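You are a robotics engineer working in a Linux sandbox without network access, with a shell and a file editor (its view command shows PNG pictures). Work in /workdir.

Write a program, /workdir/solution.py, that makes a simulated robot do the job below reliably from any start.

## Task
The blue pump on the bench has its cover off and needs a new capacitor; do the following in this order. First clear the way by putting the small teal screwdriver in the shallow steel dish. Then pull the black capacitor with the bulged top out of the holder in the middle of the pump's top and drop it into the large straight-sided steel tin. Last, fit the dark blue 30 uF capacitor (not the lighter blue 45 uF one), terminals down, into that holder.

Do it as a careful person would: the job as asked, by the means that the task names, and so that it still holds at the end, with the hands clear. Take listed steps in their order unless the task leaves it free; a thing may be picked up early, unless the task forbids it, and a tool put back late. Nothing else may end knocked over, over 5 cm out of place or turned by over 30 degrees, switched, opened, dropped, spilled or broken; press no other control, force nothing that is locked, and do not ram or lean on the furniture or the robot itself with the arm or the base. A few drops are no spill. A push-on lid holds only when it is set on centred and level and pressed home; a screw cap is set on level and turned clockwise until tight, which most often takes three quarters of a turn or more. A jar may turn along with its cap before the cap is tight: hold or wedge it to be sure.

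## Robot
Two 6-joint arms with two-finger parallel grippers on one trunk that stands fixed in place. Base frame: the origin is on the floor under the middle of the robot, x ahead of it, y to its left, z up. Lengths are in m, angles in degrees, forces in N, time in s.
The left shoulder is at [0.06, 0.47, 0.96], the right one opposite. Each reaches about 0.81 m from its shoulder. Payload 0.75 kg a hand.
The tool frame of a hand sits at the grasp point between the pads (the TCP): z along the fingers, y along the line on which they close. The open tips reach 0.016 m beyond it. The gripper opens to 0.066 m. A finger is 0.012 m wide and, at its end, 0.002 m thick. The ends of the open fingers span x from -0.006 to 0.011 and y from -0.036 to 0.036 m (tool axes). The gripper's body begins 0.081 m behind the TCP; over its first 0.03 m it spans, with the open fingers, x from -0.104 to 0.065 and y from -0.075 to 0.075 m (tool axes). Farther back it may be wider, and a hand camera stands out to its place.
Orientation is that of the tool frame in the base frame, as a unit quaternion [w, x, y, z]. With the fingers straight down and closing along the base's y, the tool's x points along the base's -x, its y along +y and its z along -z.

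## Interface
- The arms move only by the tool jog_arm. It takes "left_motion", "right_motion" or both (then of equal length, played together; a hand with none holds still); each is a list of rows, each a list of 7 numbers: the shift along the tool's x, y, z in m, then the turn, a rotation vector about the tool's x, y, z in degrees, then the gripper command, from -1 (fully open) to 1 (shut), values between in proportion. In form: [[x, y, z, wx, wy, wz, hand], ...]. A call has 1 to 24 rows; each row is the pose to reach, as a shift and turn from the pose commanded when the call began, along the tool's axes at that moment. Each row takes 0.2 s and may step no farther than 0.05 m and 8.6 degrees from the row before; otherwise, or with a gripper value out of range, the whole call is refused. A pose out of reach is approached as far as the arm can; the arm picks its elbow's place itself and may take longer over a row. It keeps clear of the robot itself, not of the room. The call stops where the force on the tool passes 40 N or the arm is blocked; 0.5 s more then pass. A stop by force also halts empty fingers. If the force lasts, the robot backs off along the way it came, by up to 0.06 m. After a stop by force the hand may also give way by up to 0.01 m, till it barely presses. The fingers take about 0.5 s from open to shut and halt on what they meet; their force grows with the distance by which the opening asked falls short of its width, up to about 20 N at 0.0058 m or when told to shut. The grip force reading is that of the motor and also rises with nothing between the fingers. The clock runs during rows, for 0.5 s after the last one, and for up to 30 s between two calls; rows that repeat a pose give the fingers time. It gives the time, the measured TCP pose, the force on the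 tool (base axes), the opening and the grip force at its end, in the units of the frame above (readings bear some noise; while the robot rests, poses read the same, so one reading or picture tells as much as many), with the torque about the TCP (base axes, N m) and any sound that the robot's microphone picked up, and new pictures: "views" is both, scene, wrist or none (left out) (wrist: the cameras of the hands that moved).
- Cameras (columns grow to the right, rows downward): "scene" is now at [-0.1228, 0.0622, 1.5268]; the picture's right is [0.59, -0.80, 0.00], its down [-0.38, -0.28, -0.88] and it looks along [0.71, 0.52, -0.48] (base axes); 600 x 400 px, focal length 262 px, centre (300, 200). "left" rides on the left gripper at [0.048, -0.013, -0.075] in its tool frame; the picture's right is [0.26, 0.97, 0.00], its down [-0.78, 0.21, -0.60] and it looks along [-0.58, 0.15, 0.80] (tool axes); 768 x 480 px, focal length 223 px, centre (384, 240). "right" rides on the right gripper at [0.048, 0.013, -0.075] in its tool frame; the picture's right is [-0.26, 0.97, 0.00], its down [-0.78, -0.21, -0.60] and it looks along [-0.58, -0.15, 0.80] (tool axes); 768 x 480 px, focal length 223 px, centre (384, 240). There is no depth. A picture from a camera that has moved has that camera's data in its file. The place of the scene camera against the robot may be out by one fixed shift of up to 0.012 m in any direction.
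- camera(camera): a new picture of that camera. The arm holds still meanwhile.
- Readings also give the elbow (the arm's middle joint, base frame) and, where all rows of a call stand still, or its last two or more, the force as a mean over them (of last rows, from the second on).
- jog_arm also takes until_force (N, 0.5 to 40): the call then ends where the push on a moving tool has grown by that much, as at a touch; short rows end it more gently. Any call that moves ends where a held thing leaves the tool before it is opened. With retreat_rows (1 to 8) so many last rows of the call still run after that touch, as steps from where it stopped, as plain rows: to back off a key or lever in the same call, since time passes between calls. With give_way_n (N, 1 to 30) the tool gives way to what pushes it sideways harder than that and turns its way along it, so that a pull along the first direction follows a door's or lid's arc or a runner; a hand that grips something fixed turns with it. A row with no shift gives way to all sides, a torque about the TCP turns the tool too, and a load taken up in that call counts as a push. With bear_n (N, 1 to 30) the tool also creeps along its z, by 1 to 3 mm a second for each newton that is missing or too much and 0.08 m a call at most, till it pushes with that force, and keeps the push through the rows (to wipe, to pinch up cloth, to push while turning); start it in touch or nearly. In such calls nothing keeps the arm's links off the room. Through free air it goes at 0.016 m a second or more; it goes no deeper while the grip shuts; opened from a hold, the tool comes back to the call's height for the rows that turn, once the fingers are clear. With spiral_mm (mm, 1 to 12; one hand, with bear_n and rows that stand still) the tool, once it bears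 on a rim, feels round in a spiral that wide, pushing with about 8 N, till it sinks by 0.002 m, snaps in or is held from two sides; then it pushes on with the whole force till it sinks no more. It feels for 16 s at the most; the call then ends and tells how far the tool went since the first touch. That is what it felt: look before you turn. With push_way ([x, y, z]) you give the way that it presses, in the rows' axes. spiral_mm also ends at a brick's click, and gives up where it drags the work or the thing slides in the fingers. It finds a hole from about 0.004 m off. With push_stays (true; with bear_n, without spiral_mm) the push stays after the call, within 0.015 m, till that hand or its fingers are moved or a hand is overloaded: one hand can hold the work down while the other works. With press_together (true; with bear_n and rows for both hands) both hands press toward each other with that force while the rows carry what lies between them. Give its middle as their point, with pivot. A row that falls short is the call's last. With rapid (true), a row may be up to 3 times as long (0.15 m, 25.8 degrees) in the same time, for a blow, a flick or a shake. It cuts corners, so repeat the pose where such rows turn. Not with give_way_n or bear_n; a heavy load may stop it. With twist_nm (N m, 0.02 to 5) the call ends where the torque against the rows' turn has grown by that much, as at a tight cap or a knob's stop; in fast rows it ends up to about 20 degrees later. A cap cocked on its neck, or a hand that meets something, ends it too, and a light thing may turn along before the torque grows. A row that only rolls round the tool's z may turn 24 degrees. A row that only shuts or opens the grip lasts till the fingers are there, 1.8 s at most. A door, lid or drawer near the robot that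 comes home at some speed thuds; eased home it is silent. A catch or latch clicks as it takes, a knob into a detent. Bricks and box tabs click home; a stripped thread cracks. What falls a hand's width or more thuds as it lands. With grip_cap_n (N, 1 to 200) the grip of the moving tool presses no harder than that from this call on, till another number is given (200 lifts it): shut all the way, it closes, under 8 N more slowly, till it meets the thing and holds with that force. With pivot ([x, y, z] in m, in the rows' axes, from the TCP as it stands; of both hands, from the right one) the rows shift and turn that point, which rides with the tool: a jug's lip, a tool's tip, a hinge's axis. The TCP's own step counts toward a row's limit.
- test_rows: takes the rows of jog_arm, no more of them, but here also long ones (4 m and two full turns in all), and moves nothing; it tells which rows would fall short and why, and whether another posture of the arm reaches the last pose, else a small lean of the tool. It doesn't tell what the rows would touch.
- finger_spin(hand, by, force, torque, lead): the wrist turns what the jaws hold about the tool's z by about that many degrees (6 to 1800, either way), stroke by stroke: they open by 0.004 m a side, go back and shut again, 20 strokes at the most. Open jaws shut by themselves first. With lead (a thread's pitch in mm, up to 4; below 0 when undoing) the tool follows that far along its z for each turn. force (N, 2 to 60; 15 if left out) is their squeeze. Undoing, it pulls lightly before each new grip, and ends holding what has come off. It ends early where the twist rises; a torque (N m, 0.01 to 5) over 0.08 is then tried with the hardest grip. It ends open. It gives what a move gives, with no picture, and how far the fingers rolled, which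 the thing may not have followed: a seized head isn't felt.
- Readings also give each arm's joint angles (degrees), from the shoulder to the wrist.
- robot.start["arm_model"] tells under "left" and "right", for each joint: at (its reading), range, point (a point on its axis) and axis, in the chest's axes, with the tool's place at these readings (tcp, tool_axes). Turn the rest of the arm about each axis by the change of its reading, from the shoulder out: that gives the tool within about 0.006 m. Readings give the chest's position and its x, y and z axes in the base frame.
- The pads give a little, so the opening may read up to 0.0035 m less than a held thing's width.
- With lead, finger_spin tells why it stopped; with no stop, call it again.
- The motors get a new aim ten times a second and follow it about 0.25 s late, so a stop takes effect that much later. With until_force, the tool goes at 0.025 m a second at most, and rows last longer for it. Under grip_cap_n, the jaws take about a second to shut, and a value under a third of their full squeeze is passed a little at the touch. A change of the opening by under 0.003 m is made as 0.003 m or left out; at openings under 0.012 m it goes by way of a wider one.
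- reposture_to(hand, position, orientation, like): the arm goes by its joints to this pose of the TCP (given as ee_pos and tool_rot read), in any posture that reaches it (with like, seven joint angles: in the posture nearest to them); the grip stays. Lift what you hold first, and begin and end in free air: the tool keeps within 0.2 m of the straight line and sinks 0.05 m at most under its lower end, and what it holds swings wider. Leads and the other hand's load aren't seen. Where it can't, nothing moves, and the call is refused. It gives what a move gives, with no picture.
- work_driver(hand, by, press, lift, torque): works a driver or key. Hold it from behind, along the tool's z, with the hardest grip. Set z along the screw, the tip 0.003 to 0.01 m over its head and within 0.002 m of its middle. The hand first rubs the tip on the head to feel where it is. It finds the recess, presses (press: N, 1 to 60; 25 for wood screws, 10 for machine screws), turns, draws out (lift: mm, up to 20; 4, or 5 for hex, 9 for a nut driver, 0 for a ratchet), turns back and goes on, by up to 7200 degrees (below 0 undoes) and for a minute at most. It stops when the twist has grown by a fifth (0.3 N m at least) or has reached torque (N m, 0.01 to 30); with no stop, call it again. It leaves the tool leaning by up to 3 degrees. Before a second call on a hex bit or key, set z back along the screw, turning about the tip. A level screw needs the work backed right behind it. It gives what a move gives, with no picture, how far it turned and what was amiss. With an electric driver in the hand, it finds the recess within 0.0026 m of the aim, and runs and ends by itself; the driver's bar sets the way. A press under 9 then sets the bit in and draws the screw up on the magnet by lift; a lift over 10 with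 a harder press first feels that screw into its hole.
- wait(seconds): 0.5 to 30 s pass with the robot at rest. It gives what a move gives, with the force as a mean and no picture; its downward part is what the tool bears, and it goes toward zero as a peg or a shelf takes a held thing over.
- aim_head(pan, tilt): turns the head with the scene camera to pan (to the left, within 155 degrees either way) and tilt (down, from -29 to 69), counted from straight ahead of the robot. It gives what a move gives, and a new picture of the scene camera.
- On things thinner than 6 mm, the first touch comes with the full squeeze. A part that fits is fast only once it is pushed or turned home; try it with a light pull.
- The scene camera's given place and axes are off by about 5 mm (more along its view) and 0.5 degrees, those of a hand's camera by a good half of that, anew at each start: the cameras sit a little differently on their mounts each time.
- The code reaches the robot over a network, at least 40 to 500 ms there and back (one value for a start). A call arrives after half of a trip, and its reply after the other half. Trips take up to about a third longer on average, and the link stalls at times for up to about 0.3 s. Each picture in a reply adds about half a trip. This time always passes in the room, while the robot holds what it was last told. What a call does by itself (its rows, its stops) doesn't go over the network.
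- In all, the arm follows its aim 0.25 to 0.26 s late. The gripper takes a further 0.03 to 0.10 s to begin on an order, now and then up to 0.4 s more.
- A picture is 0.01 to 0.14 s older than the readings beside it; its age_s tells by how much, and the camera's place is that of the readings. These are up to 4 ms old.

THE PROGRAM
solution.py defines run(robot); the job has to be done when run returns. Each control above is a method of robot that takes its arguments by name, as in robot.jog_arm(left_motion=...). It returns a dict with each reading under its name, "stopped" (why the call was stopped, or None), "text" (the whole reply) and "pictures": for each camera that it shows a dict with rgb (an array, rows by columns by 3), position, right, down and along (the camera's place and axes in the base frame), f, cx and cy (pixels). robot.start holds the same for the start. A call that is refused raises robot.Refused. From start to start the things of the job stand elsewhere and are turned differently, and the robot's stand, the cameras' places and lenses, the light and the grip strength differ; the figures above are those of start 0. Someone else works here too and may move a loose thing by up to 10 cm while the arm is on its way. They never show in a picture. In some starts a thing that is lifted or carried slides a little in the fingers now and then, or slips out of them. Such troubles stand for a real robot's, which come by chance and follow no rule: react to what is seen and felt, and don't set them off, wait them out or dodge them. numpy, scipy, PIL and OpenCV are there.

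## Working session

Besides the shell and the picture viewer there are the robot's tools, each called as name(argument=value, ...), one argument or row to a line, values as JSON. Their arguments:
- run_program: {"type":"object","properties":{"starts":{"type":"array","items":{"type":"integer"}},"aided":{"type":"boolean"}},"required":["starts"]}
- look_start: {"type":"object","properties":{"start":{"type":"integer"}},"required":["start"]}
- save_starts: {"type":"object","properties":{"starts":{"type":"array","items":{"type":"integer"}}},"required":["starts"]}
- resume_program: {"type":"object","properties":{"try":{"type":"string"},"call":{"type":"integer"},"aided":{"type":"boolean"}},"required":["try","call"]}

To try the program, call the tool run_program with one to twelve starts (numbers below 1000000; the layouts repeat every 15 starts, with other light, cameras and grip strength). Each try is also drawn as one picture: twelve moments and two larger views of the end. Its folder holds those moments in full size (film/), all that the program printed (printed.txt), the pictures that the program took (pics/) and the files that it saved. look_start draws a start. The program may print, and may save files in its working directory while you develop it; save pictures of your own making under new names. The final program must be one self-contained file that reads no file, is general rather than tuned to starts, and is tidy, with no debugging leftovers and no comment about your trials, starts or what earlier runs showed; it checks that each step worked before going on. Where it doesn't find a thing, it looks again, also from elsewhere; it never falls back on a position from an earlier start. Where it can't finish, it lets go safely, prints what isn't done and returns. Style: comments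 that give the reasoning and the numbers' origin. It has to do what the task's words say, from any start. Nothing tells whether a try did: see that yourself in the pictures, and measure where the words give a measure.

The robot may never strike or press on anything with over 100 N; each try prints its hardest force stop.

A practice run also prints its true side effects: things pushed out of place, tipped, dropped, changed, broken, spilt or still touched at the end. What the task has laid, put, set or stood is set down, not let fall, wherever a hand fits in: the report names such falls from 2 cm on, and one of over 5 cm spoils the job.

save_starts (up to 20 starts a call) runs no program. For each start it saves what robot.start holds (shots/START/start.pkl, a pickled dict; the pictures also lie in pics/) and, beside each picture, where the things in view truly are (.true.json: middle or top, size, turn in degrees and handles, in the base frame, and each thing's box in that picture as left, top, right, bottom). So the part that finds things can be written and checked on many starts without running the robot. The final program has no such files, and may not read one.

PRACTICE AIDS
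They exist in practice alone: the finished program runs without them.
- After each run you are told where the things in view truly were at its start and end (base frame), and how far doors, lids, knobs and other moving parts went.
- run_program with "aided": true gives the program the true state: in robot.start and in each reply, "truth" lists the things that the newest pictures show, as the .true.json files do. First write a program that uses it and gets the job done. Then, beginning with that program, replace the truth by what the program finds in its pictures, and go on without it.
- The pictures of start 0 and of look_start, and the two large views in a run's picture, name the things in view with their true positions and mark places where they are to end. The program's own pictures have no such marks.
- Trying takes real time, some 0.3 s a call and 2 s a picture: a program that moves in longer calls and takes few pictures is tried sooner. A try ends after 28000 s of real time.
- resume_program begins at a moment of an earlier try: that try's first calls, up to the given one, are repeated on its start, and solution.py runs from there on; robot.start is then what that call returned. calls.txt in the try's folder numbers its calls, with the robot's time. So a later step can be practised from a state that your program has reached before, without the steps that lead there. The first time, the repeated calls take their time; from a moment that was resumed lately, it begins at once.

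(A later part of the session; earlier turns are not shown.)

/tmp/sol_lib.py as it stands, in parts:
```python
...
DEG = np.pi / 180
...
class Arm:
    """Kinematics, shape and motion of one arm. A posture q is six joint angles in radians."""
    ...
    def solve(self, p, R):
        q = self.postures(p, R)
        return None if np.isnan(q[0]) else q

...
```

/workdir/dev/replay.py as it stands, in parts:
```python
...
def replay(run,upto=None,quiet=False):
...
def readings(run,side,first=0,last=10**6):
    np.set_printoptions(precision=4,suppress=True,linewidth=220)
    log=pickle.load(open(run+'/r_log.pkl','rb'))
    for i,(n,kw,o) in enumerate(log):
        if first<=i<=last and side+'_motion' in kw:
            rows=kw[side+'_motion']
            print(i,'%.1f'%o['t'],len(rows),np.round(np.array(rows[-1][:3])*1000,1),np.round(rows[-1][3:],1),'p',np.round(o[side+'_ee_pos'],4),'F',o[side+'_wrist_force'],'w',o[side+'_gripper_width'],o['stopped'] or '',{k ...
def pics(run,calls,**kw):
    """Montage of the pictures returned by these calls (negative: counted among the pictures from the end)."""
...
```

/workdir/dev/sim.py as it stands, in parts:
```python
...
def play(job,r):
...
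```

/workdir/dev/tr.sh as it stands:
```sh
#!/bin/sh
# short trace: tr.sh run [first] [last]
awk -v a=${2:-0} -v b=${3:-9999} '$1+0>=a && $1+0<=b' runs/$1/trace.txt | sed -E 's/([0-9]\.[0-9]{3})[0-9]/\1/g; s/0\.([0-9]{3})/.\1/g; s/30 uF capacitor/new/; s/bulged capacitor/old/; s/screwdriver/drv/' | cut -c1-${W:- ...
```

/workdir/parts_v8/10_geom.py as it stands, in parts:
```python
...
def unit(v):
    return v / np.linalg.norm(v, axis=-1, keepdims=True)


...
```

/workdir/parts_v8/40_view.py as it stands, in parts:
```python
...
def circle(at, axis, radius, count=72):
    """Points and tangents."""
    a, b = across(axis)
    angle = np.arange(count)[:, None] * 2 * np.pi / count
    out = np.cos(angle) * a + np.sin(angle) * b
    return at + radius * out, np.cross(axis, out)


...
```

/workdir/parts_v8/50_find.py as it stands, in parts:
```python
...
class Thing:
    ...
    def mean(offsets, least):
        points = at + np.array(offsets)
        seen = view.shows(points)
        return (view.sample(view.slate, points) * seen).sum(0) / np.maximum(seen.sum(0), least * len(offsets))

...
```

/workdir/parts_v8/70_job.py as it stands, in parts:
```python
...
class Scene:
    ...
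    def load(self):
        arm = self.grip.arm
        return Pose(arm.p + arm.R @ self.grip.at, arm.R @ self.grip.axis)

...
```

```bash
cd /workdir && W=200 dev/tr.sh 032_start3 0 60; cat dev/replay.py
```

```text
1 pump (0.79 [.490 .080 1.093] [.000 .000 1.000])
2 survey dish (0.63 [.374 -.119 .812] [.000 .000 1.000])
2 survey tin (0.74 [.404 -.313 .870] [.000 .000 1.000])
2 new ((0.93 [.592 -.156 .800] [.978 -.207 .000]) (0.90 [.567 -.150 .821] [.000 .000 1.000]) (0.41 [.597 -.157 .800] [.961 -.275 .000]) (0.37 [.572 -.151 .821] [.000 .000 1.000]))
5 deck 0.72 [.528 .078 1.092] [-.032 -.056 .997] [.000 .000 .000 .000 .000 .000]
5 drv ((0.86 [.494 .013 1.099] [1.000 .000 .000]) (0.51 [.501 .014 1.099] [.997 -.069 .000]) (0.28 [.556 -.009 1.099] [-.927 .374 .000]) (0.24 [.556 -.008 1.099] [-.951 .309 .000]))
5 drv 4 (0.86 [.494 .013 1.099] [1.000 .000 .000])
5 plan 4.28 3.18 1.10 right 124.00 0.00  True [.374 -.119 .792] 0.00 -36.00
9 deck 0.74 [.516 .069 1.105] [.004 -.059 .998] [.000 .000 .000 .000 .000 .000]
9 drv ((0.84 [.492 .013 1.099] [1.000 .000 .000]) (0.46 [.501 .014 1.099] [.997 .069 .000]) (0.05 [.433 .023 1.099] [.719 .694 .000]))
9 drv 3 (0.84 [.492 .013 1.099] [1.000 .000 .000])
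9 plan 4.03 2.93 1.10 right 124.00 0.00  True [.374 -.119 .792] 0.00 -36.00
15 deck 0.86 [.516 .061 1.093] [-.000 .000 1.000] [0.0 0.2 0.7 -0.5 0.9 -2.2]
15 drv ((0.87 [.491 .013 1.099] [1.000 .000 .000]) (0.49 [.500 .013 1.099] [.997 .069 .000]) (0.10 [.443 .107 1.099] [.207 .978 .000]))
15 drv 3 (0.87 [.491 .013 1.099] [1.000 .000 .000])
17 deck 0.82 [.516 .061 1.092] [.002 .001 1.000] [.009 .252 .735 -.634 .896 -1.998]
17 drv ((0.89 [.490 .013 1.099] [1.000 .000 .000]) (0.52 [.500 .014 1.099] [.997 .069 .000]))
17 drv 2 (0.89 [.490 .013 1.099] [1.000 .000 .000])
23 trouble the fingers have missed the drv
25 plan 4.18 3.02 1.16 right 124.00 0.00  True [.374 -.119 .792] 0.00 -36.00
27 deck 0.74 [.517 .061 1.092] [.003 -.002 1.000] [.009 .229 .730 -.680 .879 -1.985]
27 drv ((0.84 [.492 .021 1.099] [.997 .069 .000]) (0.39 [.504 .022 1.099] [.978 .207 .000]))
27 drv 2 (0.84 [.492 .021 1.099] [.997 .069 .000])
27 trouble no way is found to move the drv
31 deck 0.72 [.517 .060 1.093] [-.015 .004 .999] [0.0 -0.1 -0.4 -2.6 -0.3 -1.7]
31 drv ((0.91 [.488 .016 1.099] [.997 .069 .000]) (0.48 [.496 .017 1.099] [.990 .139 .000]) (0.29 [.559 -.019 1.099] [.788 .615 .000]) (0.25 [.559 -.018 1.099] [.961 -.275 .000]))
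31 drv 4 (0.91 [.488 .016 1.099] [.997 .069 .000])
31 plan 7.02 4.71 2.31 right 124.00 1.20  True [.374 -.119 .792] 0.00 -42.00
34 deck 0.72 [.517 .062 1.092] [.005 .002 1.000] [0.0 0.2 0.7 -0.7 0.7 -2.2]
34 drv ((0.85 [.492 .023 1.099] [1.000 .000 .000]) (0.39 [.503 .024 1.099] [.961 .275 .000]))
34 drv 2 (0.85 [.492 .023 1.099] [1.000 .000 .000])
34 plan 7.23 4.80 2.42 left 136.00 3.20 tight True [.374 -.119 .792] 0.00 -36.00
37 deck 0.82 [.513 .060 1.096] [-.011 -.004 .999] [-0.0 -0.2 -0.6 -3.9 0.0 -0.4]
37 drv ((0.83 [.486 .012 1.099] [1.000 .000 .000]) (0.44 [.496 .013 1.099] [.997 -.069 .000]))
37 drv 2 (0.83 [.486 .012 1.099] [1.000 .000 .000])
37 plan 7.28 5.15 2.13 left 140.00 3.20 tight True [.374 -.119 .792] 0.00 -36.00
41 deck 0.80 [.511 .052 1.093] [-.005 -.004 1.000] [-0.0 -0.1 -0.8 -5.1 -0.3 0.6]
41 drv ((0.86 [.485 .011 1.099] [.997 .069 .000]) (0.44 [.496 .012 1.099] [.997 -.069 .000]) (0.19 [.508 -.027 1.099] [-.743 .669 .000]) (0.15 [.508 -.027 1.099] [-.694 .719 .000]))
41 drv 4 (0.86 [.485 .011 1.099] [.997 .069 .000])
43 deck 0.83 [.510 .052 1.093] [-.002 -.005 1.000] [-0.0 -0.1 -0.7 -5.1 -0.3 0.4]
43 drv ((0.86 [.485 .011 1.099] [.997 .069 .000]) (0.47 [.495 .012 1.099] [.997 -.069 .000]) (0.16 [.506 -.025 1.099] [-.829 .559 .000]) (0.11 [.505 -.025 1.099] [-.829 .559 .000]))
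43 drv 4 (0.86 [.485 .011 1.099] [.997 .069 .000])
49 trouble the left arm was stopped in row 2 (left hand): the force on the tool passed its limit at 40 N (the readings are from after the stop); the commanded pose is now the measured one
50 trouble no way is found to move the drv
55 deck 0.72 [.508 .050 1.092] [.000 .009 1.000] [-0.0 -0.1 -0.7 -5.2 -0.4 0.4]
55 drv ((0.30 [.552 -.031 1.099] [.866 .500 .000]) (0.25 [.552 -.030 1.099] [-.898 .438 .000]))
55 drv 2 (0.30 [.552 -.031 1.099] [.866 .500 .000])
55 drv ((0.53 [.723 -.220 .786] [.866 .500 .000]) (0.51 [.722 -.218 .786] [.694 .719 .000]))
55 drv 2 (0.53 [.723 -.220 .786] [.866 .500 .000])
60 deck 0.75 [.507 .050 1.094] [-.000 .011 .999] [-0.0 -0.1 -0.8 -5.2 -0.5 0.7]
60 drv ()
60 drv 0 None
60 drv ()
60 drv 0 None
cpu 204
"""Replays a recorded try against the current parts (calls must come in the same order)."""
import pickle,sys
from dev.lib import *
import sol_lib
from dev.rec import fmt
class End(BaseException): pass
class Replay:
    class Refused(Exception): pass
    def __init__(s,run,upto=None):
        s.log=pickle.load(open(run+'/r_log.pkl','rb')); s.start=s.log[0][2]; s.i=0; s.upto=upto or len(s.log)-1
    def __getattr__(s,n):
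        def g(**kw):
            if n=='test_rows': return {}
            if s.i>=s.upto: raise End('end of log at %s'%n)
            s.i+=1
            if s.log[s.i][0]!=n: raise End('call %d: %s, recorded %s'%(s.i,n,s.log[s.i][0]))
            return s.log[s.i][2]
        return g
def replay(run,upto=None,quiet=False):
    r=Replay(run,upto); jobs=[]
    np.set_printoptions(precision=4,suppress=True,linewidth=220)
    init=Job.__init__
    def ini(self,*a): init(self,*a); jobs.append(self)
    Job.__init__=ini
    Scene.note=lambda self,*a: quiet or print(r.i,*map(fmt,a))
    try: sol_lib.run(r)
    except (End,Trouble) as e: print('ended',repr(e))
    Job.__init__=init
    return jobs[0],r
def readings(run,side,first=0,last=10**6):
    np.set_printoptions(precision=4,suppress=True,linewidth=220)
    log=pickle.load(open(run+'/r_log.pkl','rb'))
    for i,(n,kw,o) in enumerate(log):
        if first<=i<=last and side+'_motion' in kw:
            rows=kw[side+'_motion']
            print(i,'%.1f'%o['t'],len(rows),np.round(np.array(rows[-1][:3])*1000,1),np.round(rows[-1][3:],1),'p',np.round(o[side+'_ee_pos'],4),'F',o[side+'_wrist_force'],'w',o[side+'_gripper_width'],o['stopped'] or '',{k:v for k,v in kw.items() if 'motion' not in k and k!='push_way'} or '')
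def pics(run,calls,**kw):
    """Montage of the pictures returned by these calls (negative: counted among the pictures from the end)."""
    log=pickle.load(open(run+'/r_log.pkl','rb')); has=[i for i,l in enumerate(log) if l[2].get('pictures')]; ims=[]
    for c in calls:
        c=has[c] if c<0 else c
        a=np.array(list(log[c][2]['pictures'].values())[0]['rgb']).copy()
        x,y=(kw.get('crop') or (0,0))[:2]
        cv2.putText(a,str(c),(x+4,y+18),0,.6,(0,255,0),2); ims.append(a)
    mont(ims,'/workdir/pics/m.png',**kw)
def views(run,calls=None):
    log=pickle.load(open(run+'/r_log.pkl','rb')); arms={s:Arm(Fake(log[0][2]),s) for s in ('left','right')}; has=[i for i,l in enumerate(log) if l[0]=='camera' and l[1]['camera']!='scene']
    calls=has if calls is None else [has[c] if c<0 else c for c in calls]
    for i,(n,kw,o) in enumerate(log):
        if 'left_ee_pos' in o: [a.read(o) for a in arms.values()]
        if i in calls and i in has:
            arm=arms[kw['camera']]; v=View(o['pictures'][arm.side],arm.blockers(),arm); v.arm=arm; v.i=i
            yield v
```

```bash
cd /workdir && python3 - <<'E'
from dev.replay import *
readings('runs/032_start3','right',9,27)
readings('runs/032_start3','left',43,52)
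log=pickle.load(open('runs/032_start3/r_log.pkl','rb'))
for i in (15,17,27,34,43,55):
    print(i,[(t['name'][:12],t.get('middle'),t.get('turn',t.get('yaw'))) for t in log[i][2].get('truth',[]) if 'screwd' in t['name']])
pics('runs/032_start3',[15,17,27,43],cols=2)
E
```

```text
10 46.6 2 [-3.7 -1.7 60.8] [1.4 0.7 4.1 0. ] p [0.4494 0.0057 1.1553] F [-11.1, -18.1, -8.2] w 0.0321  
11 47.5 1 [  3.7   1.6 -15.7] [0.9 0.5 1.2 0. ] p [0.4451 0.0055 1.1488] F [12.3, 22.7, 9.8] w 0.0321  
12 48.4 1 [10.7  2.2 -4.9] [0.3 1.1 0.3 0. ] p [0.4431 0.0038 1.1581] F [2.7, 7.9, -2.2] w 0.0321  
13 49.2 1 [-17.4  -1.   18.5] [-1.4 -2.  -1.2  0. ] p [0.4439 0.0026 1.1566] F [-9.6, -16.9, -9.5] w 0.0321  
14 50.1 1 [-1.1 -0.9  3.1] [-0.2  0.  -0.1  0. ] p [0.4453 0.0045 1.1526] F [-10.6, -19.4, -10.8] w 0.0321  
16 52.6 4 [-8.2  0.4 37.5] [ 0.3  0.4 -0.   0. ] p [0.4695 0.0146 1.1256] F [-8.9, -13.9, -4.1] w 0.0321  
18 54.5 2 [-2.2  0.7 12.6] [ 0.2 -0.4 -0.2  0. ] p [0.4801 0.0187 1.1158] F [-13.2, -21.4, -8.9] w 0.0321  
19 55.4 1 [  9.1   1.8 -15.2] [0.2 1.2 0.7 0. ] p [0.4802 0.018  1.1143] F [14.6, 20.5, 5.9] w 0.0321  
20 56.3 1 [ 1.2 -0.3 -2.9] [ 0.4 -0.1  0.3  0. ] p [0.4788 0.0177 1.1141] F [13.0, 21.0, 5.2] w 0.0321  
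21 57.2 1 [ 3.4  2.2 -1. ] [ 0.   0.3 -0.1  0. ] p [0.4773 0.0172 1.1174] F [14.2, 25.4, 7.3] w 0.0321  
22 58.1 1 [-17.3  -0.5  17.9] [-1.1 -1.1 -1.   0. ] p [0.4786 0.0154 1.1147] F [-0.8, -3.0, 0.6] w 0.0321  
23 59.8 4 [0. 0. 0.] [0. 0. 0. 1.] p [0.4788 0.0151 1.1187] F [-0.2, -1.6, 2.8] w 0.0  
24 61.5 4 [0. 0. 0.] [0. 0. 0. 0.] p [0.4787 0.0152 1.1182] F [0.8, 2.9, 4.2] w 0.0321  
25 63.3 5 [ 24.9   0.5 -69. ] [0.6 1.1 0.6 0. ] p [0.4447 0.0035 1.1563] F [12.9, 20.7, 7.3] w 0.0321  
26 72.7 2 [ 13.4  -2.4 -64.8] [ 0.7 -0.5  0.2 -1. ] p [ 0.401  -0.0138  1.2045] F [9.7, 18.6, 7.7] w 0.0659  
44 148.4 4 [0. 0. 0.] [0.  0.  0.  0.3] p [0.4339 0.0277 1.1421] F [2.4, -5.5, 6.8] w 0.0219  
45 149.3 1 [-2.5 -0.5 11.6] [0.  0.4 0.2 0.3] p [0.4376 0.0274 1.1375] F [2.6, -6.0, 8.6] w 0.0219  
46 150.1 1 [-1.6  0.4  4.3] [0.2 0.3 0.4 0.3] p [0.4401 0.0258 1.1292] F [-6.5, 10.6, -3.2] w 0.0219  
47 151.2 1 [ 16.9   1.1 -22.9] [-2.4  1.2 -1.7  0.3] p [0.4404 0.0252 1.133 ] F [2.9, -5.9, -2.3] w 0.0219  
48 152.3 2 [-20.7  -2.4  42.2] [ 1.6 -1.7  1.8  0.3] p [0.4466 0.0227 1.1266] F [-13.7, 12.4, 5.4] w 0.0213  
49 153.7 2 [-4.4 -1.9 14.2] [ 0.9 -0.4 -0.2  0.3] p [0.4464 0.0212 1.1273] F [6.6, -12.6, 8.6] w 0.0219 stopped in row 2 (left hand): the force on the tool passed its limit at 40 N (the readings are from after the stop); the commanded pose is now the measured one 
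50 155.4 5 [ 20.9   0.5 -66. ] [-0.5  0.7 -1.3  0.3] p [0.4195 0.0316 1.1722] F [-0.7, 3.6, -10.5] w 0.0219  
51 173.4 5 [  3.5   3.5 -40.2] [ 1.7 -0.9 -0.   0.3] p [0.3885 0.0417 1.223 ] F [-11.0, 24.9, -21.0] w 0.0219  
52 176.9 14 [  94.5 -421.3  -38. ] [  9.2   1.4 -51.2   0.3] p [0.4215 0.4751 1.2108] F [10.5, -0.5, 12.7] w 0.0219  
15 [('small screwd', None, 180.0)]
17 [('small screwd', None, 180.0)]
27 [('small screwd', None, -178.0)]
34 [('small screwd', None, -178.0)]
43 [('small screwd', None, -178.0)]
55 [('small screwd', None, -178.0)]
```

View /workdir/pics/m.png

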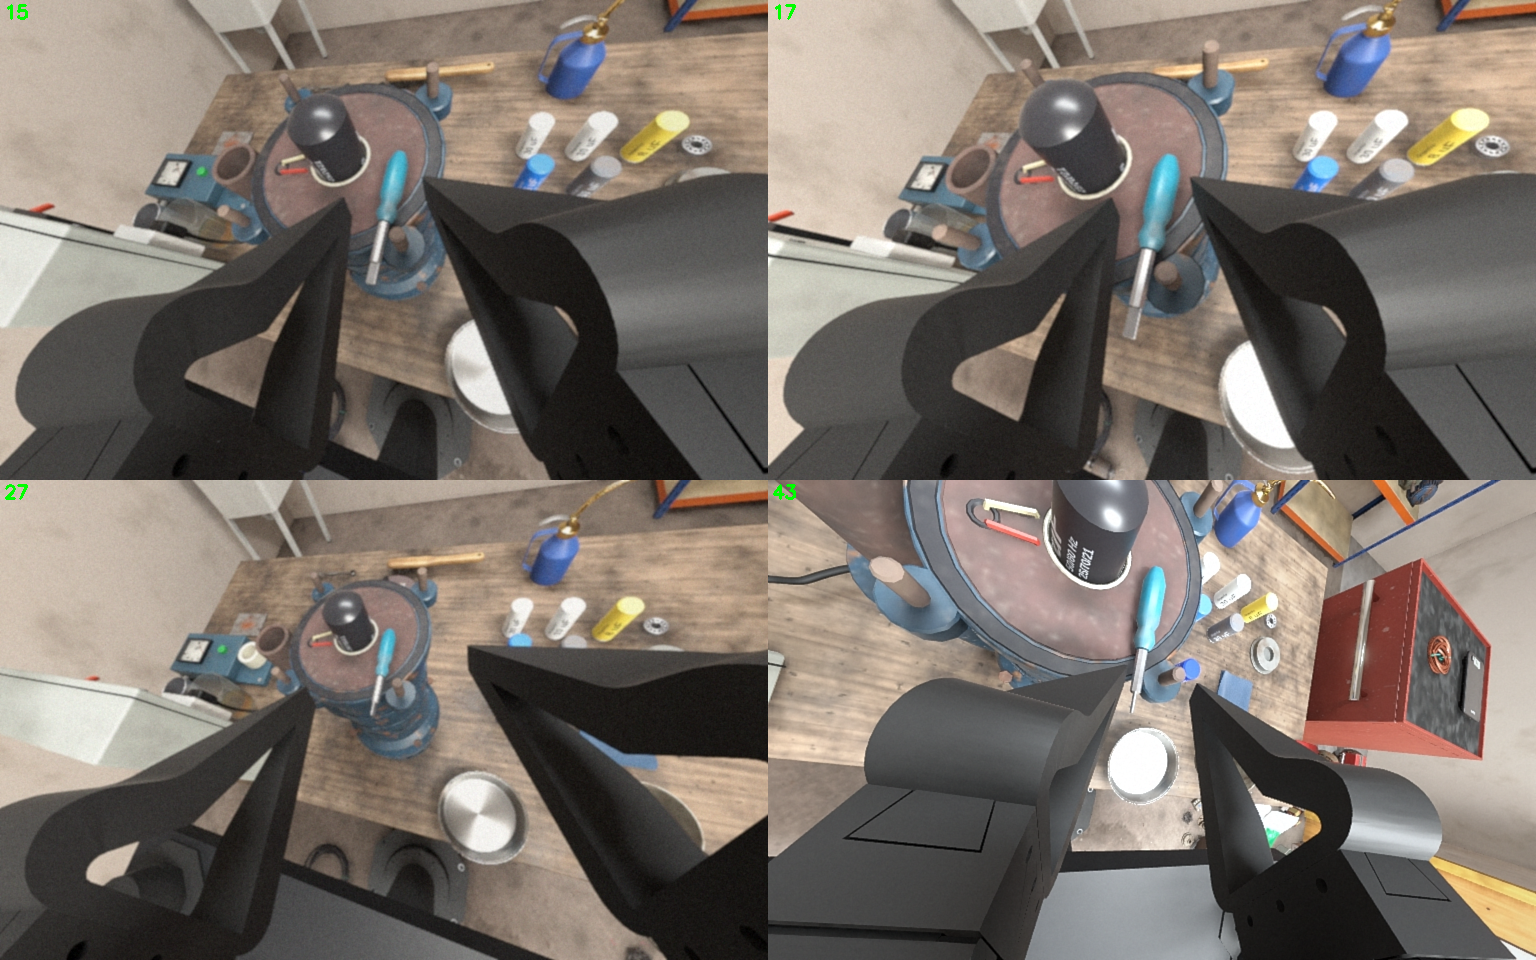

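```bash
cd /workdir && cat dev/lib.py | head -40; python3 - <<'E'
from dev.replay import *
import sol_lib
s0=Arm.slide; sd=Arm.send
def slide(self,p,R=None,speed=.012):
    p0=self.p.copy(); q0=self.q.copy(); pl=self.play.copy()
    goal=self.solve(p,self.R if R is None else R)
    s0(self,p,R,speed)
    print('slide want',np.round((p-p0)*1000,1),'left',np.round((p-self.p)*1000,1),'dq want',np.round((goal-q0)/DEG,2),'got',np.round((self.q-q0)/DEG,2),'play',np.round(pl/DEG,2)[1:3],'q2',round(self.q[2]/DEG,1))
Arm.slide=slide
replay('runs/032_start3',24,True)
E
```

```text
import glob,sys,types
sys.path.insert(0,'/workdir')
src=''.join(open(f).read() for f in sorted(glob.glob('/workdir/parts/*.py')))
import os
open('/tmp/sl%d'%os.getpid(),'w').write(src); os.replace('/tmp/sl%d'%os.getpid(),'/tmp/sol_lib.py')
sys.path.insert(0,'/tmp')
from sol_lib import *
from dev.data import *
from dev.mont import mont
np.set_printoptions(precision=2,suppress=True,linewidth=200)
class Fake:
    def __init__(s,start): s.start=start
def hand_view(d,opening=.066,grow=.002):
    a=Arm(Fake(d['start']),d['side']); sh=a.hand_shape(opening)[14:]
    sh=a.hand_shape(opening); sh=sh[sh[:,2]>-.07]
    return View(d['pic'],np.c_[d['p']+sh[:,:3]@d['R'].T,sh[:,3]+grow])
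def draw(v,pts,col=(0,255,0),img=None,s=1):
    img=cv2.resize(np.clip(v.rgb,0,255).astype(np.uint8),None,fx=s,fy=s,interpolation=cv2.INTER_CUBIC) if img is None else img
    for x,y in v.project(np.reshape(pts,(-1,3)))*s:
        if abs(x)<1e4 and abs(y)<1e4: cv2.circle(img,(int(x),int(y)),1,col,-1)
    return img
slide want [-4.2 -1.3 -1.4] left [ 0.2 -1.   5. ] dq want [ 0.22 -1.02  1.81  0.   -0.6   1.35] got [ 0.29 -0.67  1.96  0.01 -0.5   1.78] play [ 0.92 -0.43] q2 55.7
slide want [ 0.2 -1.   5. ] left [ 2.1  0.6 -4.2] dq want [-0.07 -0.35 -0.15 -0.01 -0.11 -0.44] got [ 0.05 -0.97  0.22 -0.01 -0.36 -0.27] play [-0.92  0.43] q2 55.9
slide want [ 2.1  0.6 -4.2] left [ 1.3  1.8 -2.7] dq want [-0.12  0.62 -0.37  0.    0.26 -0.17] got [-0.12  0.07 -0.    0.12  0.28 -0.21] play [-0.92 -0.43] q2 55.9
slide want [ 1.3  1.8 -2.7] left [-0.  -0.1  1.3] dq want [-0.    0.55 -0.37 -0.12 -0.02  0.05] got [-0.03  0.57 -0.23 -0.03 -0.11  0.15] play [ 0.92 -0.43] q2 55.7
slide want [ 24.5   8.9 -28.2] left [ 0.4 -1.  -1. ] dq want [-1.98  4.18 -1.3  -0.02 -3.58  0.26] got [-1.8   4.36 -1.69 -0.35 -3.35  0.66] play [ 0.92 -0.43] q2 54.0
slide want [ 9.3  2.6 -8.3] left [-1.2 -1.4  1.6] dq want [-0.84  1.75 -1.47  0.79 -0.67 -1.  ] got [-0.99  2.19 -2.06  1.43 -0.68 -1.86] play [ 0.92 -0.43] q2 52.0
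slide want [-1.2 -1.4  1.6] left [-1.3 -0.7  3.1] dq want [ 0.15 -0.45  0.59 -0.64  0.01  0.86] got [ 0.13  0.    0.37 -0.83  0.05  0.87] play [ 0.92 -0.43] q2 52.3
slide want [-1.3 -0.7  3.1] left [ 0.1 -0.4  3.2] dq want [ 0.03 -0.45  0.22  0.19 -0.04 -0.01] got [ 0.08 -0.19  0.24  0.14  0.13  0.28] play [-0.92  0.43] q2 52.6
slide want [ 0.1 -0.4  3.2] left [ 1.6  0.1 -0. ] dq want [-0.06 -0.26 -0.02  0.05 -0.17 -0.29] got [-0.03 -0.59  0.43  0.41 -0.35 -0.34] play [-0.92  0.41] q2 53.0
slide want [ 1.6  0.1 -4. ] left [ 0.3  1.9 -1.4] dq want [-0.02  0.22  0.51 -0.75 -0.47  0.72] got [-0.02 -0.14  0.92 -1.08 -0.38  0.96] play [-0.92  0.41] q2 53.9
Trying again, as the fingers have missed the screwdriver.
ended End('end of log at jog_arm')
```

```bash
cd /workdir && ls -d runs/0[12][0-9]_* runs/03* | wc -l; grep -l "missed the screwdriver" runs/*/printed.txt; grep -c "" /dev/null; ls dev; python3 - <<'E'
import pickle,glob,numpy as np
from scipy.spatial.transform import Rotation as Ro
for s in (0,1,2,100,101,102):
    d=pickle.load(open(f'shots/{s}/start.pkl','rb'))
    for side in ('left','right'):
        w,x,y,z=d[side+'_tool_rot']; R=Ro.from_quat([x,y,z,w]).as_matrix(); p=np.array(d[side+'_ee_pos']); pic=d['pictures'][side]
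        print(s,side,np.round((np.array(pic['position'])-p)@R*1000,1),np.round(np.array(pic['along'])@R,3),round(pic['f'],1),pic['cx'],pic['cy'])
E
```

```text
88
runs/023_start4/printed.txt
runs/027_start3/printed.txt
runs/030_start14/printed.txt
runs/032_start3/printed.txt
runs/032_start8/printed.txt
0
__pycache__
base.py
cal.py
cal2.py
cal3.py
collect.py
data.py
e1.py
e2.py
e3.py
e4.py
e5.py
e6.py
ed.py
exp_args
exp_tail.py
fall.py
fault_tail.py
fits.py
kin.py
lib.py
mc.py
mk.sh
mkf.sh
mkset.py
mont.py
obs.pkl
obs.py
rec.py
replay.py
showlog.py
sim.py
slips.py
t1.py
t10.py
t11.py
t12.py
t13.py
t14.py
t15.py
t16.py
t17.py
t18.py
t19.py
t19a.py
t2.py
t20.py
t21.py
t22.py
t23.py
t3.py
t30.py
t31.py
t32.py
t33.py
t34.py
t35.py
t36.py
t37.py
t38.py
t39.py
t4.py
t40.py
t41.py
t42.py
t43.py
t44.py
t45.py
t46.py
t47.py
t48.py
t49.py
t5.py
t50.py
t51.py
t52.py
t6.py
t60.py
t61.py
t62.py
t63.py
t64.py
t65.py
t66.py
t67.py
t68.py
t69.py
t7.py
t8.py
t9.py
tail.py
tr.sh
useset.py
0 left [ 47.9 -12.8 -74.2] [-0.577  0.152  0.802] 223.0 384.0 240.0
0 right [ 48.1  12.7 -74.3] [-0.575 -0.154  0.803] 223.0 384.0 240.0
1 left [ 47.3 -12.9 -74.2] [-0.576  0.153  0.803] 223.0 384.0 240.0
1 right [ 47.7  12.3 -74.4] [-0.576 -0.152  0.803] 223.0 384.0 240.0
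2 left [ 48.3 -12.9 -74. ] [-0.578  0.152  0.801] 223.0 384.0 240.0
2 right [ 48.7  13.1 -74.5] [-0.578 -0.153  0.802] 223.0 384.0 240.0
100 left [ 47.7 -12.8 -74.3] [-0.576  0.153  0.803] 223.0 384.0 240.0
100 right [ 48.   12.5 -74.2] [-0.577 -0.153  0.803] 223.0 384.0 240.0
101 left [ 48.8 -12.6 -74.1] [-0.577  0.153  0.802] 223.0 384.0 240.0
101 right [ 48.4  12.9 -74.2] [-0.578 -0.152  0.802] 223.0 384.0 240.0
102 left [ 48.3 -13.  -74. ] [-0.579  0.151  0.801] 223.0 384.0 240.0
102 right [ 48.7  12.5 -74.3] [-0.58  -0.153  0.8  ] 223.0 384.0 240.0
```

```bash
cd /workdir && python3 - <<'E'
import pickle,glob,numpy as np,cv2
from scipy.spatial.transform import Rotation as Ro
rows=[]
for side in ('left','right'):
  ims=[]
  for s in range(100,108):
    d=pickle.load(open(f'shots/{s}/start.pkl','rb'))
    w,x,y,z=d[side+'_tool_rot']; R=Ro.from_quat([x,y,z,w]).as_matrix(); p=np.array(d[side+'_ee_pos']); pic=d['pictures'][side]
    A=np.array([pic['right'],pic['down'],pic['along']]); a=np.array(pic['rgb']).copy()
    t=[]
    for yy in (-.033,.033):
        q=A@(p+R@[0.011,yy,.016]-pic['position']); px=q[:2]/q[2]*pic['f']+[384,240]
        q=A@(p+R@[-0.006,yy,.016]-pic['position']); px2=q[:2]/q[2]*pic['f']+[384,240]
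        c=np.rint((px+px2)/2).astype(int)
        im=cv2.resize(a[c[1]-32:c[1]+32,c[0]-24:c[0]+24],None,fx=4,fy=4,interpolation=cv2.INTER_CUBIC)
        for pp in (px,px2): cv2.circle(im,tuple(np.rint((pp-c+[24,32])*4).astype(int)),3,(0,255,0),-1)
        t.append(im)
    ims.append(np.vstack(t))
  rows.append(np.hstack(ims))
cv2.imwrite('pics/m.png',np.vstack(rows)[...,::-1])
E
```

```text
(no output)
```

View /workdir/pics/m.png

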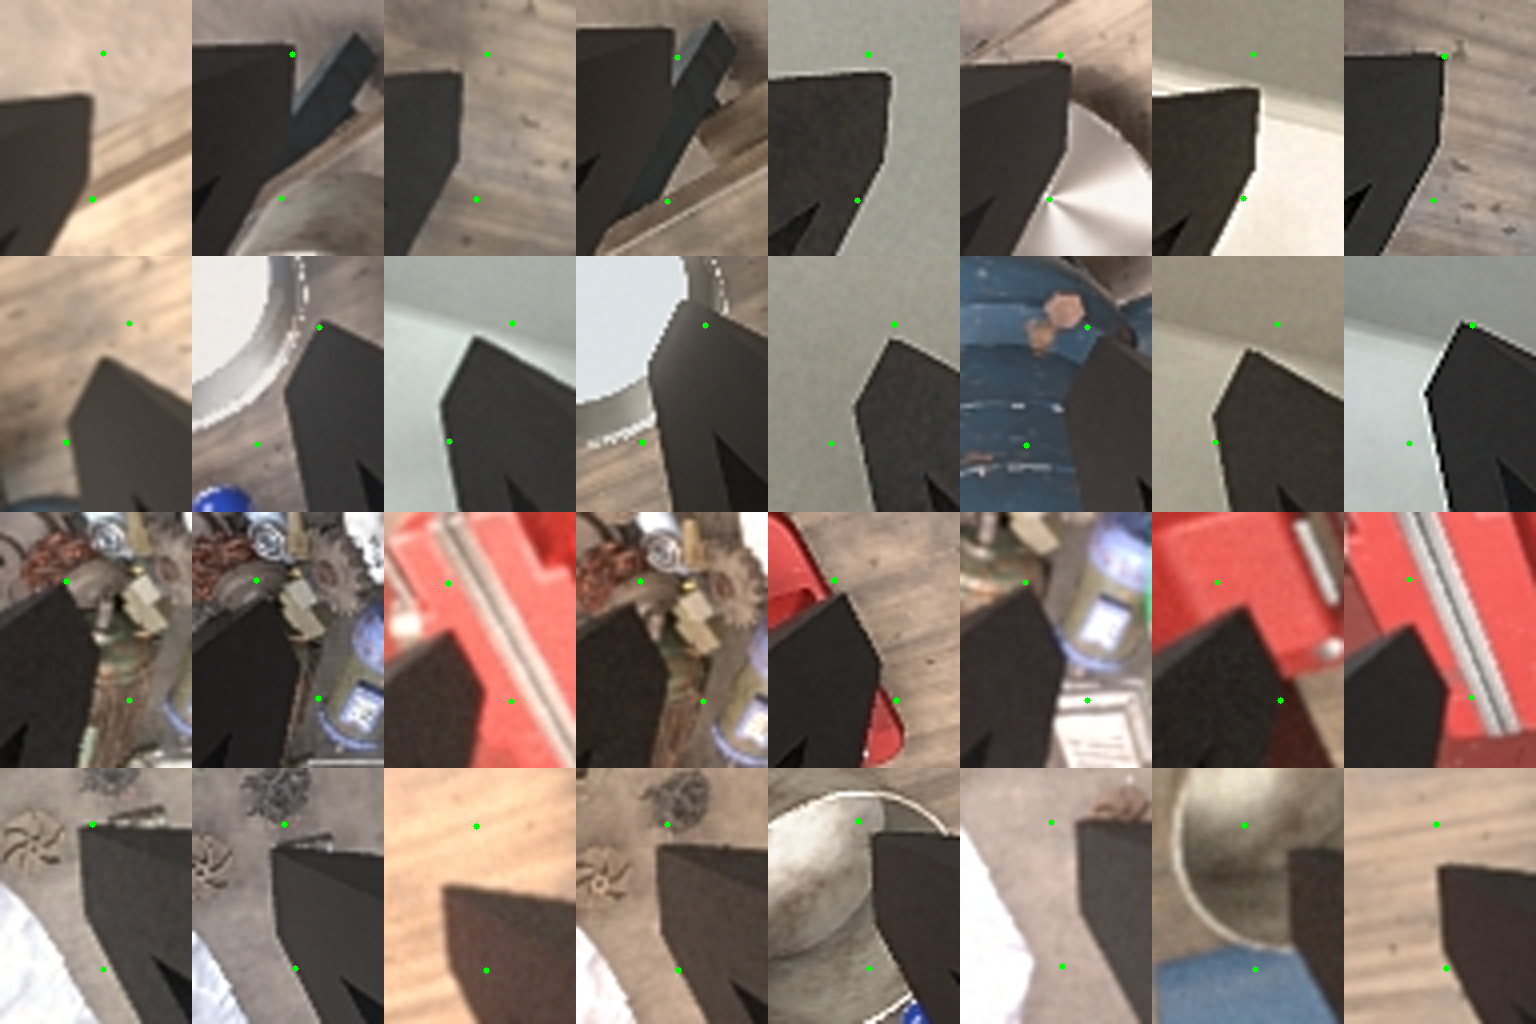

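```bash
cd /workdir && cat > dev/t70.py <<'E'
"""Collect hand pictures with an empty hand, in tool axes."""
import pickle,glob
from dev.lib import *
out=[]
def add(tag,o,side,pic):
    w,x,y,z=o[side+'_tool_rot']; R=Rotation.from_quat([x,y,z,w]).as_matrix(); p=np.array(o[side+'_ee_pos'])
    A=np.array([pic['right'],pic['down'],pic['along']])@R
    rgb=np.asarray(pic['rgb'],np.float32)
    out.append(dict(tag=tag,side=side,eye=(np.array(pic['position'])-p)@R,A=A,f=pic['f'],w=o[side+'_gripper_width'],light=np.log(cv2.GaussianBlur(rgb,(0,0),.7).sum(2)+30).astype(np.float16)))
for d in sorted(glob.glob('shots/*/start.pkl')):
    o=pickle.load(open(d,'rb'))
    for side in ('left','right'): add(d.split('/')[1],o,side,o['pictures'][side])
for run in sorted(glob.glob('runs/03[12]_*')):
    log=pickle.load(open(run+'/r_log.pkl','rb')); last=log[0][2]; n=0; cmd={}
    for name,kw,o in log:
        if 'left_ee_pos' in o: last=o
        for k in kw:
            if k.endswith('_motion'): cmd[k[:-7]]=kw[k][-1][6]
        if name=='camera' and kw['camera']!='scene' and cmd.get(kw['camera'],-1)<.9 and n<14:
            add(run[5:],last,kw['camera'],o['pictures'][kw['camera']]); n+=1
pickle.dump(out,open('/tmp/fing.pkl','wb')); print(len(out),sorted({round(o['w'],3) for o in out}),{o['f'] for o in out})
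for o in out[70:100]: print(o['tag'],o['side'],np.round(o['eye']*1000,1),o['w'])
E
python3 -m dev.t70
```

```text
195 [0.032, 0.06, 0.061, 0.066] {223.0}
031_start10 left [ 48.  -13.4 -74.5] 0.066
031_start10 left [ 47.7 -13.2 -74.3] 0.066
031_start10 left [ 47.4 -13.3 -74.6] 0.032
031_start10 left [ 47.4 -13.4 -74.6] 0.032
031_start10 left [ 47.3 -13.1 -74.5] 0.066
031_start10 left [ 47.2 -14.  -74.4] 0.066
031_start10 left [ 47.4 -13.1 -73.8] 0.0611
031_start10 left [ 47.4 -13.4 -74.1] 0.0611
031_start10 left [ 47.7 -12.2 -74.5] 0.066
031_start10 left [ 47.7 -12.6 -74.8] 0.066
031_start10 left [ 47.6 -12.8 -74.2] 0.0611
031_start10 left [ 47.5 -13.  -74.5] 0.0611
031_start10 left [ 47.4 -12.7 -74.6] 0.066
031_start10 left [ 47.7 -12.4 -75.3] 0.066
031_start13 left [ 48.1 -13.9 -74.4] 0.066
031_start13 left [ 47.9 -12.6 -74.6] 0.066
031_start13 left [ 47.8 -13.4 -73.3] 0.032
031_start13 left [ 48.  -13.3 -74. ] 0.032
031_start13 left [ 48.5 -13.1 -74.3] 0.0656
031_start13 left [ 48.1 -14.2 -74.2] 0.0656
031_start13 left [ 47.9 -13.8 -73.2] 0.0605
031_start13 left [ 47.5 -13.  -74.1] 0.0605
031_start13 left [ 47.8 -12.5 -74.9] 0.066
031_start13 left [ 47.6 -13.5 -74.9] 0.066
031_start13 left [ 47.4 -13.5 -74.8] 0.061
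031_start13 left [ 47.5 -13.4 -74.6] 0.061
031_start13 left [ 47.1 -13.  -74.9] 0.066
031_start13 left [ 47.6 -13.1 -74.6] 0.061
031_start14 left [ 48.2 -12.3 -75.1] 0.0659
031_start14 right [ 48.4  11.6 -74.8] 0.0659
```

```bash
cd /workdir && cat > dev/t71.py <<'E'
"""Bundle fit of the fingers' outline and each start's camera place."""
import pickle
from dev.lib import *
from scipy.optimize import least_squares
D=pickle.load(open('/tmp/fing.pkl','rb'))
def proj(o,eye,P):
    q=(P-eye)@o['A'].T; return q[...,:2]/q[...,2:]*223+[384,240]
def back(o,px,axis,val):
    r=np.r_[(np.array(px)-[384,240])/223,1]@o['A']; return o['eye']+r*(val-o['eye'][axis])/r[axis]
o=D[0]; im=np.exp(o['light'].astype(np.float32))/3-10
big=[]
for o in (D[0],D[1],D[72],D[5]):
    im=np.clip(np.sqrt(np.maximum(np.exp(o['light'].astype(np.float32))/3-10,0)/255)*255,0,255).astype(np.uint8); im=np.dstack([im]*3)
    for x in range(0,768,50):
        for y in range(0,480,50): cv2.circle(im,(x,y),1,(0,255,0),-1)
    big.append(im)
cv2.imwrite('pics/m.png',np.vstack([np.hstack(big[:2]),np.hstack(big[2:])]))
E
python3 -m dev.t71
```

```text
(no output)
```

View /workdir/pics/m.png

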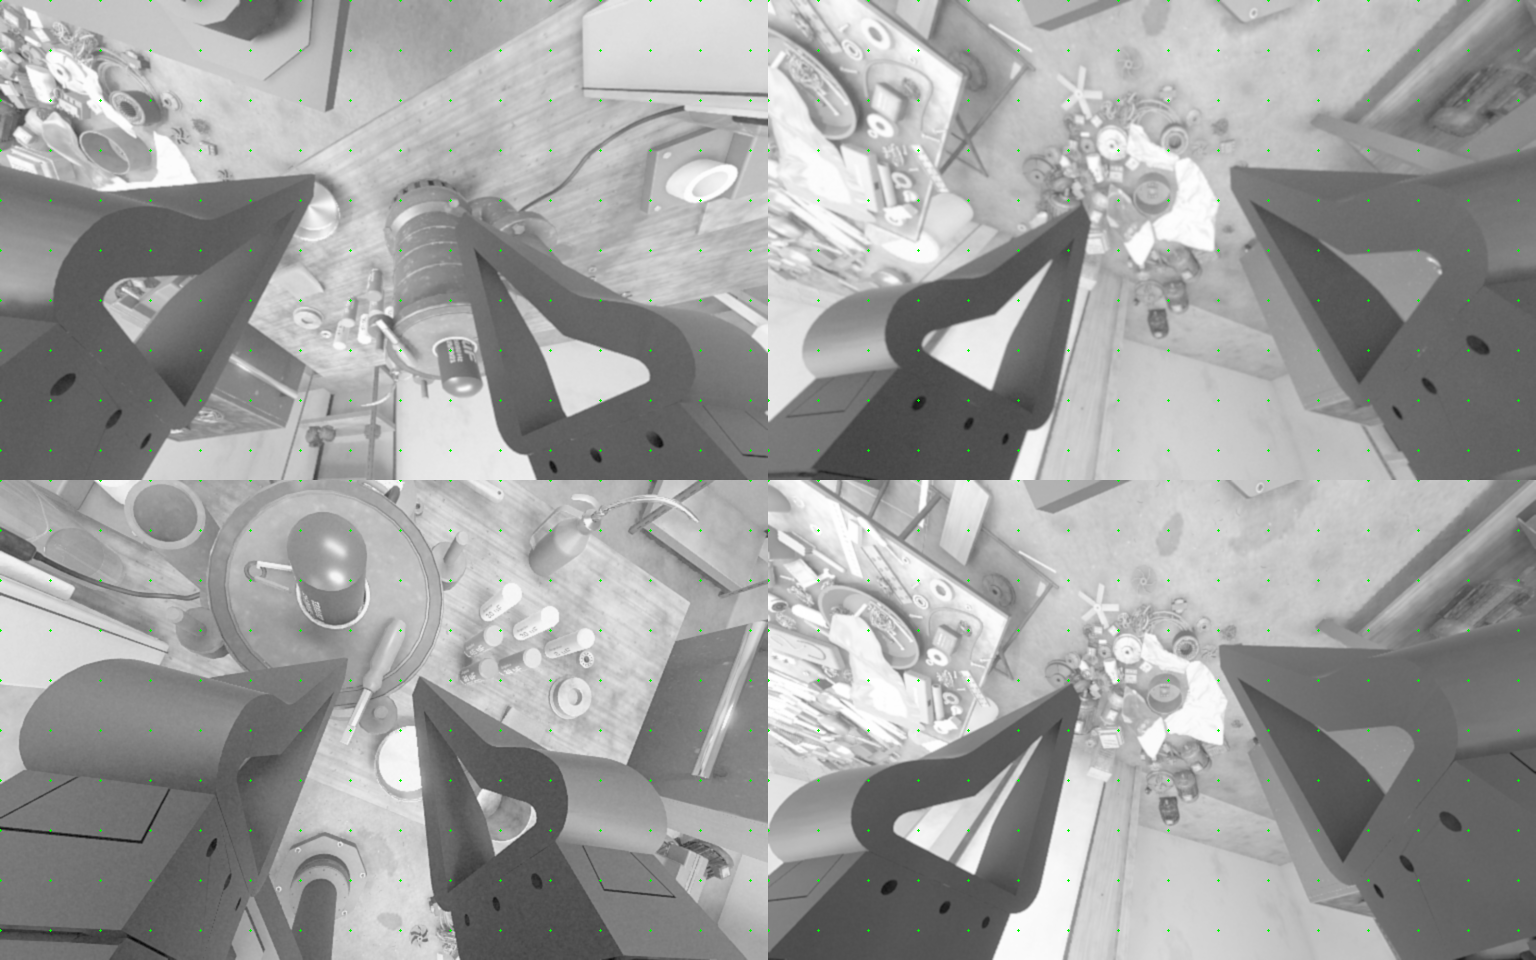

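```bash
cd /workdir && cat > dev/t71.py <<'E'
"""Bundle fit of the fingers' outline and each start's camera place."""
import pickle
from dev.lib import *
from scipy.optimize import least_squares
D=pickle.load(open('/tmp/fing.pkl','rb'))
for side in ('left','right'):
    A=Rotation.from_matrix(np.array([Rotation.from_matrix(o['A']).as_matrix() for o in D if o['side']==side])).mean().as_matrix()
    e=np.mean([o['eye'] for o in D if o['side']==side],0); print(side,e*1000,A)
    for o in D:
        if o['side']==side: o['A'],o['eye']=A,e
def proj(o,eye,P):
    q=(P-eye)@o['A'].T; return q[...,:2]/q[...,2:]*223+[384,240]
def back(o,px,axis,val):
    r=np.r_[(np.array(px)-[384,240])/223,1]@o['A']; return o['eye']+r*(val-o['eye'][axis])/r[axis]
o=D[0]
print(back(o,(313,176),2,.016),back(o,(311,198),2,.016),back(o,(215,368),1,-.033),back(o,(497,420),1,.033),back(o,(170,188),0,.012),back(o,(560,287),0,.012))
M=np.array([[.012,.017,-.022],[.010,.001,.016],[-.001,0,.016],[-.016,0,-.035]])
keys=sorted({(o['tag'],o['side']) for o in D}); S={k:np.zeros(3) for k in keys}
T=[np.linspace(.05,.93,16),np.linspace(.25,.75,4),np.linspace(.06,.95,16)]
def pts(o,M,S):
    P=[];N=[]
    for s in (1,-1):
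        c=proj(o,o['eye']+S,(M+[0,o['w']/2,0])*[1,s,1]); ins=proj(o,o['eye']+S,np.array([.005,s*(o['w']/2+.004),0]))
        for k in range(3):
            d=unit(c[k+1]-c[k]); n=np.array([d[1],-d[0]]); n*=np.sign(n@(c[k]-ins))
            P.append(c[k]+T[k][:,None]*(c[k+1]-c[k])); N+=[n]*len(T[k])
    return np.vstack(P),np.array(N)
def meas(o,reach):
    P,N=pts(o,M,S[o['tag'],o['side']]); st=np.arange(-reach-3,reach+3.01,.5); at=P[:,None]+N[:,None]*st[:,None]-.5
    pr=map_coordinates(o['light'].astype(np.float32),[at[...,1],at[...,0]],order=1,mode='nearest')
    sig=pr[:,7:-3]-pr[:,3:-7]; b=sig[:,1:-1].argmax(1)+1; lo,tp,hi=(sig[np.arange(len(b)),b+k] for k in (-1,0,1))
    g=st[b+5]+np.clip((hi-lo)/(4*(2*tp-lo-hi)+1e-9),-.25,.25)
    return P+N*g[:,None],np.clip(tp/.25,0,1)**2
def res(o,M,S,Q):
    P,N=pts(o,M,S); return ((Q-P)*N).sum(1)
for reach in (20,16,12,8,5,3,3,2,2):
    ms=[meas(o,reach) for o in D]
    for sp in np.geomspace(reach,max(reach/6,.5),4):
        n=12+3*len(keys); H=np.diag([1/.01**2]*12+[1/.003**2]*(n-12)); g=np.r_[np.zeros(12),-np.concatenate([S[k] for k in keys])/.003**2]
        for j in (5,8,7,10): H[j,j]=1e14   # tip z, pad plane
        for j in (2,11): H[j,j]=1e14
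        allr=[]
        for o,(Q,w) in zip(D,ms):
            k=(o['tag'],o['side']); r=res(o,M,S[k],Q); J=np.zeros((len(r),15))
            for j in range(15):
                d=np.zeros(15); d[j]=1e-5; J[:,j]=(r-res(o,M+d[:12].reshape(4,3),S[k]+d[12:],Q))/1e-5
            ww=w/(1+(r/sp)**2)**2/8; ix=np.r_[:12,12+3*keys.index(k)+np.arange(3)]
            H[np.ix_(ix,ix)]+=J.T@(J*ww[:,None]); g[ix]+=J.T@(ww*r); allr.append(r)
        x=np.linalg.solve(H,g); M=M+x[:12].reshape(4,3)
        for i,k in enumerate(keys): S[k]=S[k]+x[12+3*i:15+3*i]
    allr=np.array(allr); print(reach,np.median(np.abs(allr)),(np.abs(allr)<1.5).mean(),np.round(M*1000,1).tolist())
print(np.round(np.median(allr,0),1))
for side in ('left','right'):
    X=np.array([S[k] for k in keys if k[1]==side])*1000; print(side,X.mean(0),X.std(0),np.abs(X).max(0))
print({k:np.round(S[k]*1000,1).tolist() for k in keys if '_' in k[0]})
print(np.sort((np.abs(allr)<1.5).mean(1))[:20])
pickle.dump((M,S),open('/tmp/fingfit.pkl','wb'))
E
python3 -m dev.t71
```

```text
left [ 48.08 -12.86 -74.03] [[ 0.26  0.97 -0.  ]
 [-0.78  0.21 -0.6 ]
 [-0.58  0.15  0.8 ]]
right [ 48.09  12.78 -74.38] [[-0.26  0.97  0.  ]
 [-0.78 -0.21 -0.6 ]
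 [-0.58 -0.15  0.8 ]]
[ 0.01 -0.03  0.02] [-0.   -0.03  0.02] [-0.   -0.03 -0.05] [-0.01  0.03 -0.06] [ 0.01 -0.06 -0.02] [ 0.01  0.05 -0.03]
20 1.591429806790417 0.47806267806267805 [[15.6, 19.5, -22.0], [9.6, -1.7, 16.0], [-1.1, -0.0, 16.0], [-10.6, 0.0, -35.0]]
16 0.9532386332913365 0.6441595441595441 [[17.0, 16.9, -22.0], [9.7, -1.5, 16.0], [-1.5, -0.0, 16.0], [-10.6, 0.0, -35.0]]
12 0.7848407986484676 0.6972222222222222 [[17.1, 16.6, -22.0], [9.7, -1.4, 16.0], [-1.3, -0.0, 16.0], [-10.7, 0.0, -35.0]]
8 0.6777366243359504 0.729985754985755 [[17.0, 16.3, -22.0], [9.6, -1.2, 16.0], [-1.1, -0.0, 16.0], [-10.9, 0.0, -35.0]]
5 0.5585316117169432 0.7534188034188034 [[16.9, 16.1, -22.0], [9.3, -0.8, 16.0], [-0.8, -0.0, 16.0], [-11.1, 0.0, -35.0]]
3 0.46242996045884693 0.7667378917378918 [[16.8, 15.9, -22.0], [9.0, -0.2, 16.0], [-0.7, -0.0, 16.0], [-11.2, 0.0, -35.0]]
3 0.4350477948788009 0.7689458689458689 [[16.7, 16.2, -22.0], [8.9, 0.0, 16.0], [-0.7, -0.0, 16.0], [-11.3, 0.0, -35.0]]
2 0.38900018290987803 0.7806267806267806 [[16.6, 16.4, -22.0], [8.8, 0.2, 16.0], [-0.8, -0.0, 16.0], [-11.4, 0.0, -35.0]]
2 0.38013742450725535 0.7904558404558405 [[16.6, 16.4, -22.0], [8.8, 0.3, 16.0], [-0.8, -0.0, 16.0], [-11.4, 0.0, -35.0]]
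[ 0.1  0.1  0.1  0.   0.1  0.   0.   0.   0.1  0.1  0.1  0.   0.1  0.1 -0.  -0.3 -0.1 -0.1 -0.1 -0.1  0.1  0.   0.   0.  -0.   0.  -0.  -0.  -0.1 -0.  -0.1 -0.1  0.  -0.  -0.1  0.  -0.1 -0.1 -0.1
 -0.1 -0.1 -0.1 -0.  -0.1 -0.1 -0.1 -0.   0.  -0.   0.  -0.  -0.1  1.3  1.4  1.4  1.5  1.   0.5  0.3  0.2  0.  -0.2 -0.5 -0.6 -1.  -1.3 -1.6 -1.7 -1.7 -1.7 -0.5 -0.3]
left [0.09 0.39 0.08] [2.09 1.65 1.69] [5.24 4.16 4.27]
right [-0.1  -0.46  0.55] [2.53 1.83 1.7 ] [4.94 4.88 6.67]
{('031_start10', 'left'): [-1.5, 2.4, -1.6], ('031_start13', 'left'): [-3.7, 4.2, 3.4], ('031_start14', 'left'): [1.8, 0.1, 0.8], ('031_start14', 'right'): [-4.1, -2.2, 1.9], ('032_start0', 'left'): [-1.2, -0.9, 2.7], ('032_start12', 'left'): [5.2, -1.0, -4.3], ('032_start12', 'right'): [4.2, 2.8, -2.4], ('032_start3', 'left'): [0.2, -2.0, -0.4], ('032_start3', 'right'): [-4.8, -3.0, 6.7], ('032_start4', 'left'): [1.2, -0.1, 3.7], ('032_start7', 'left'): [-3.0, 1.8, -1.4], ('032_start8', 'left'): [1.6, 2.6, -0.4]}
[0.5  0.53 0.54 0.57 0.57 0.58 0.58 0.6  0.61 0.62 0.62 0.62 0.62 0.65 0.65 0.65 0.65 0.65 0.65 0.67]
```

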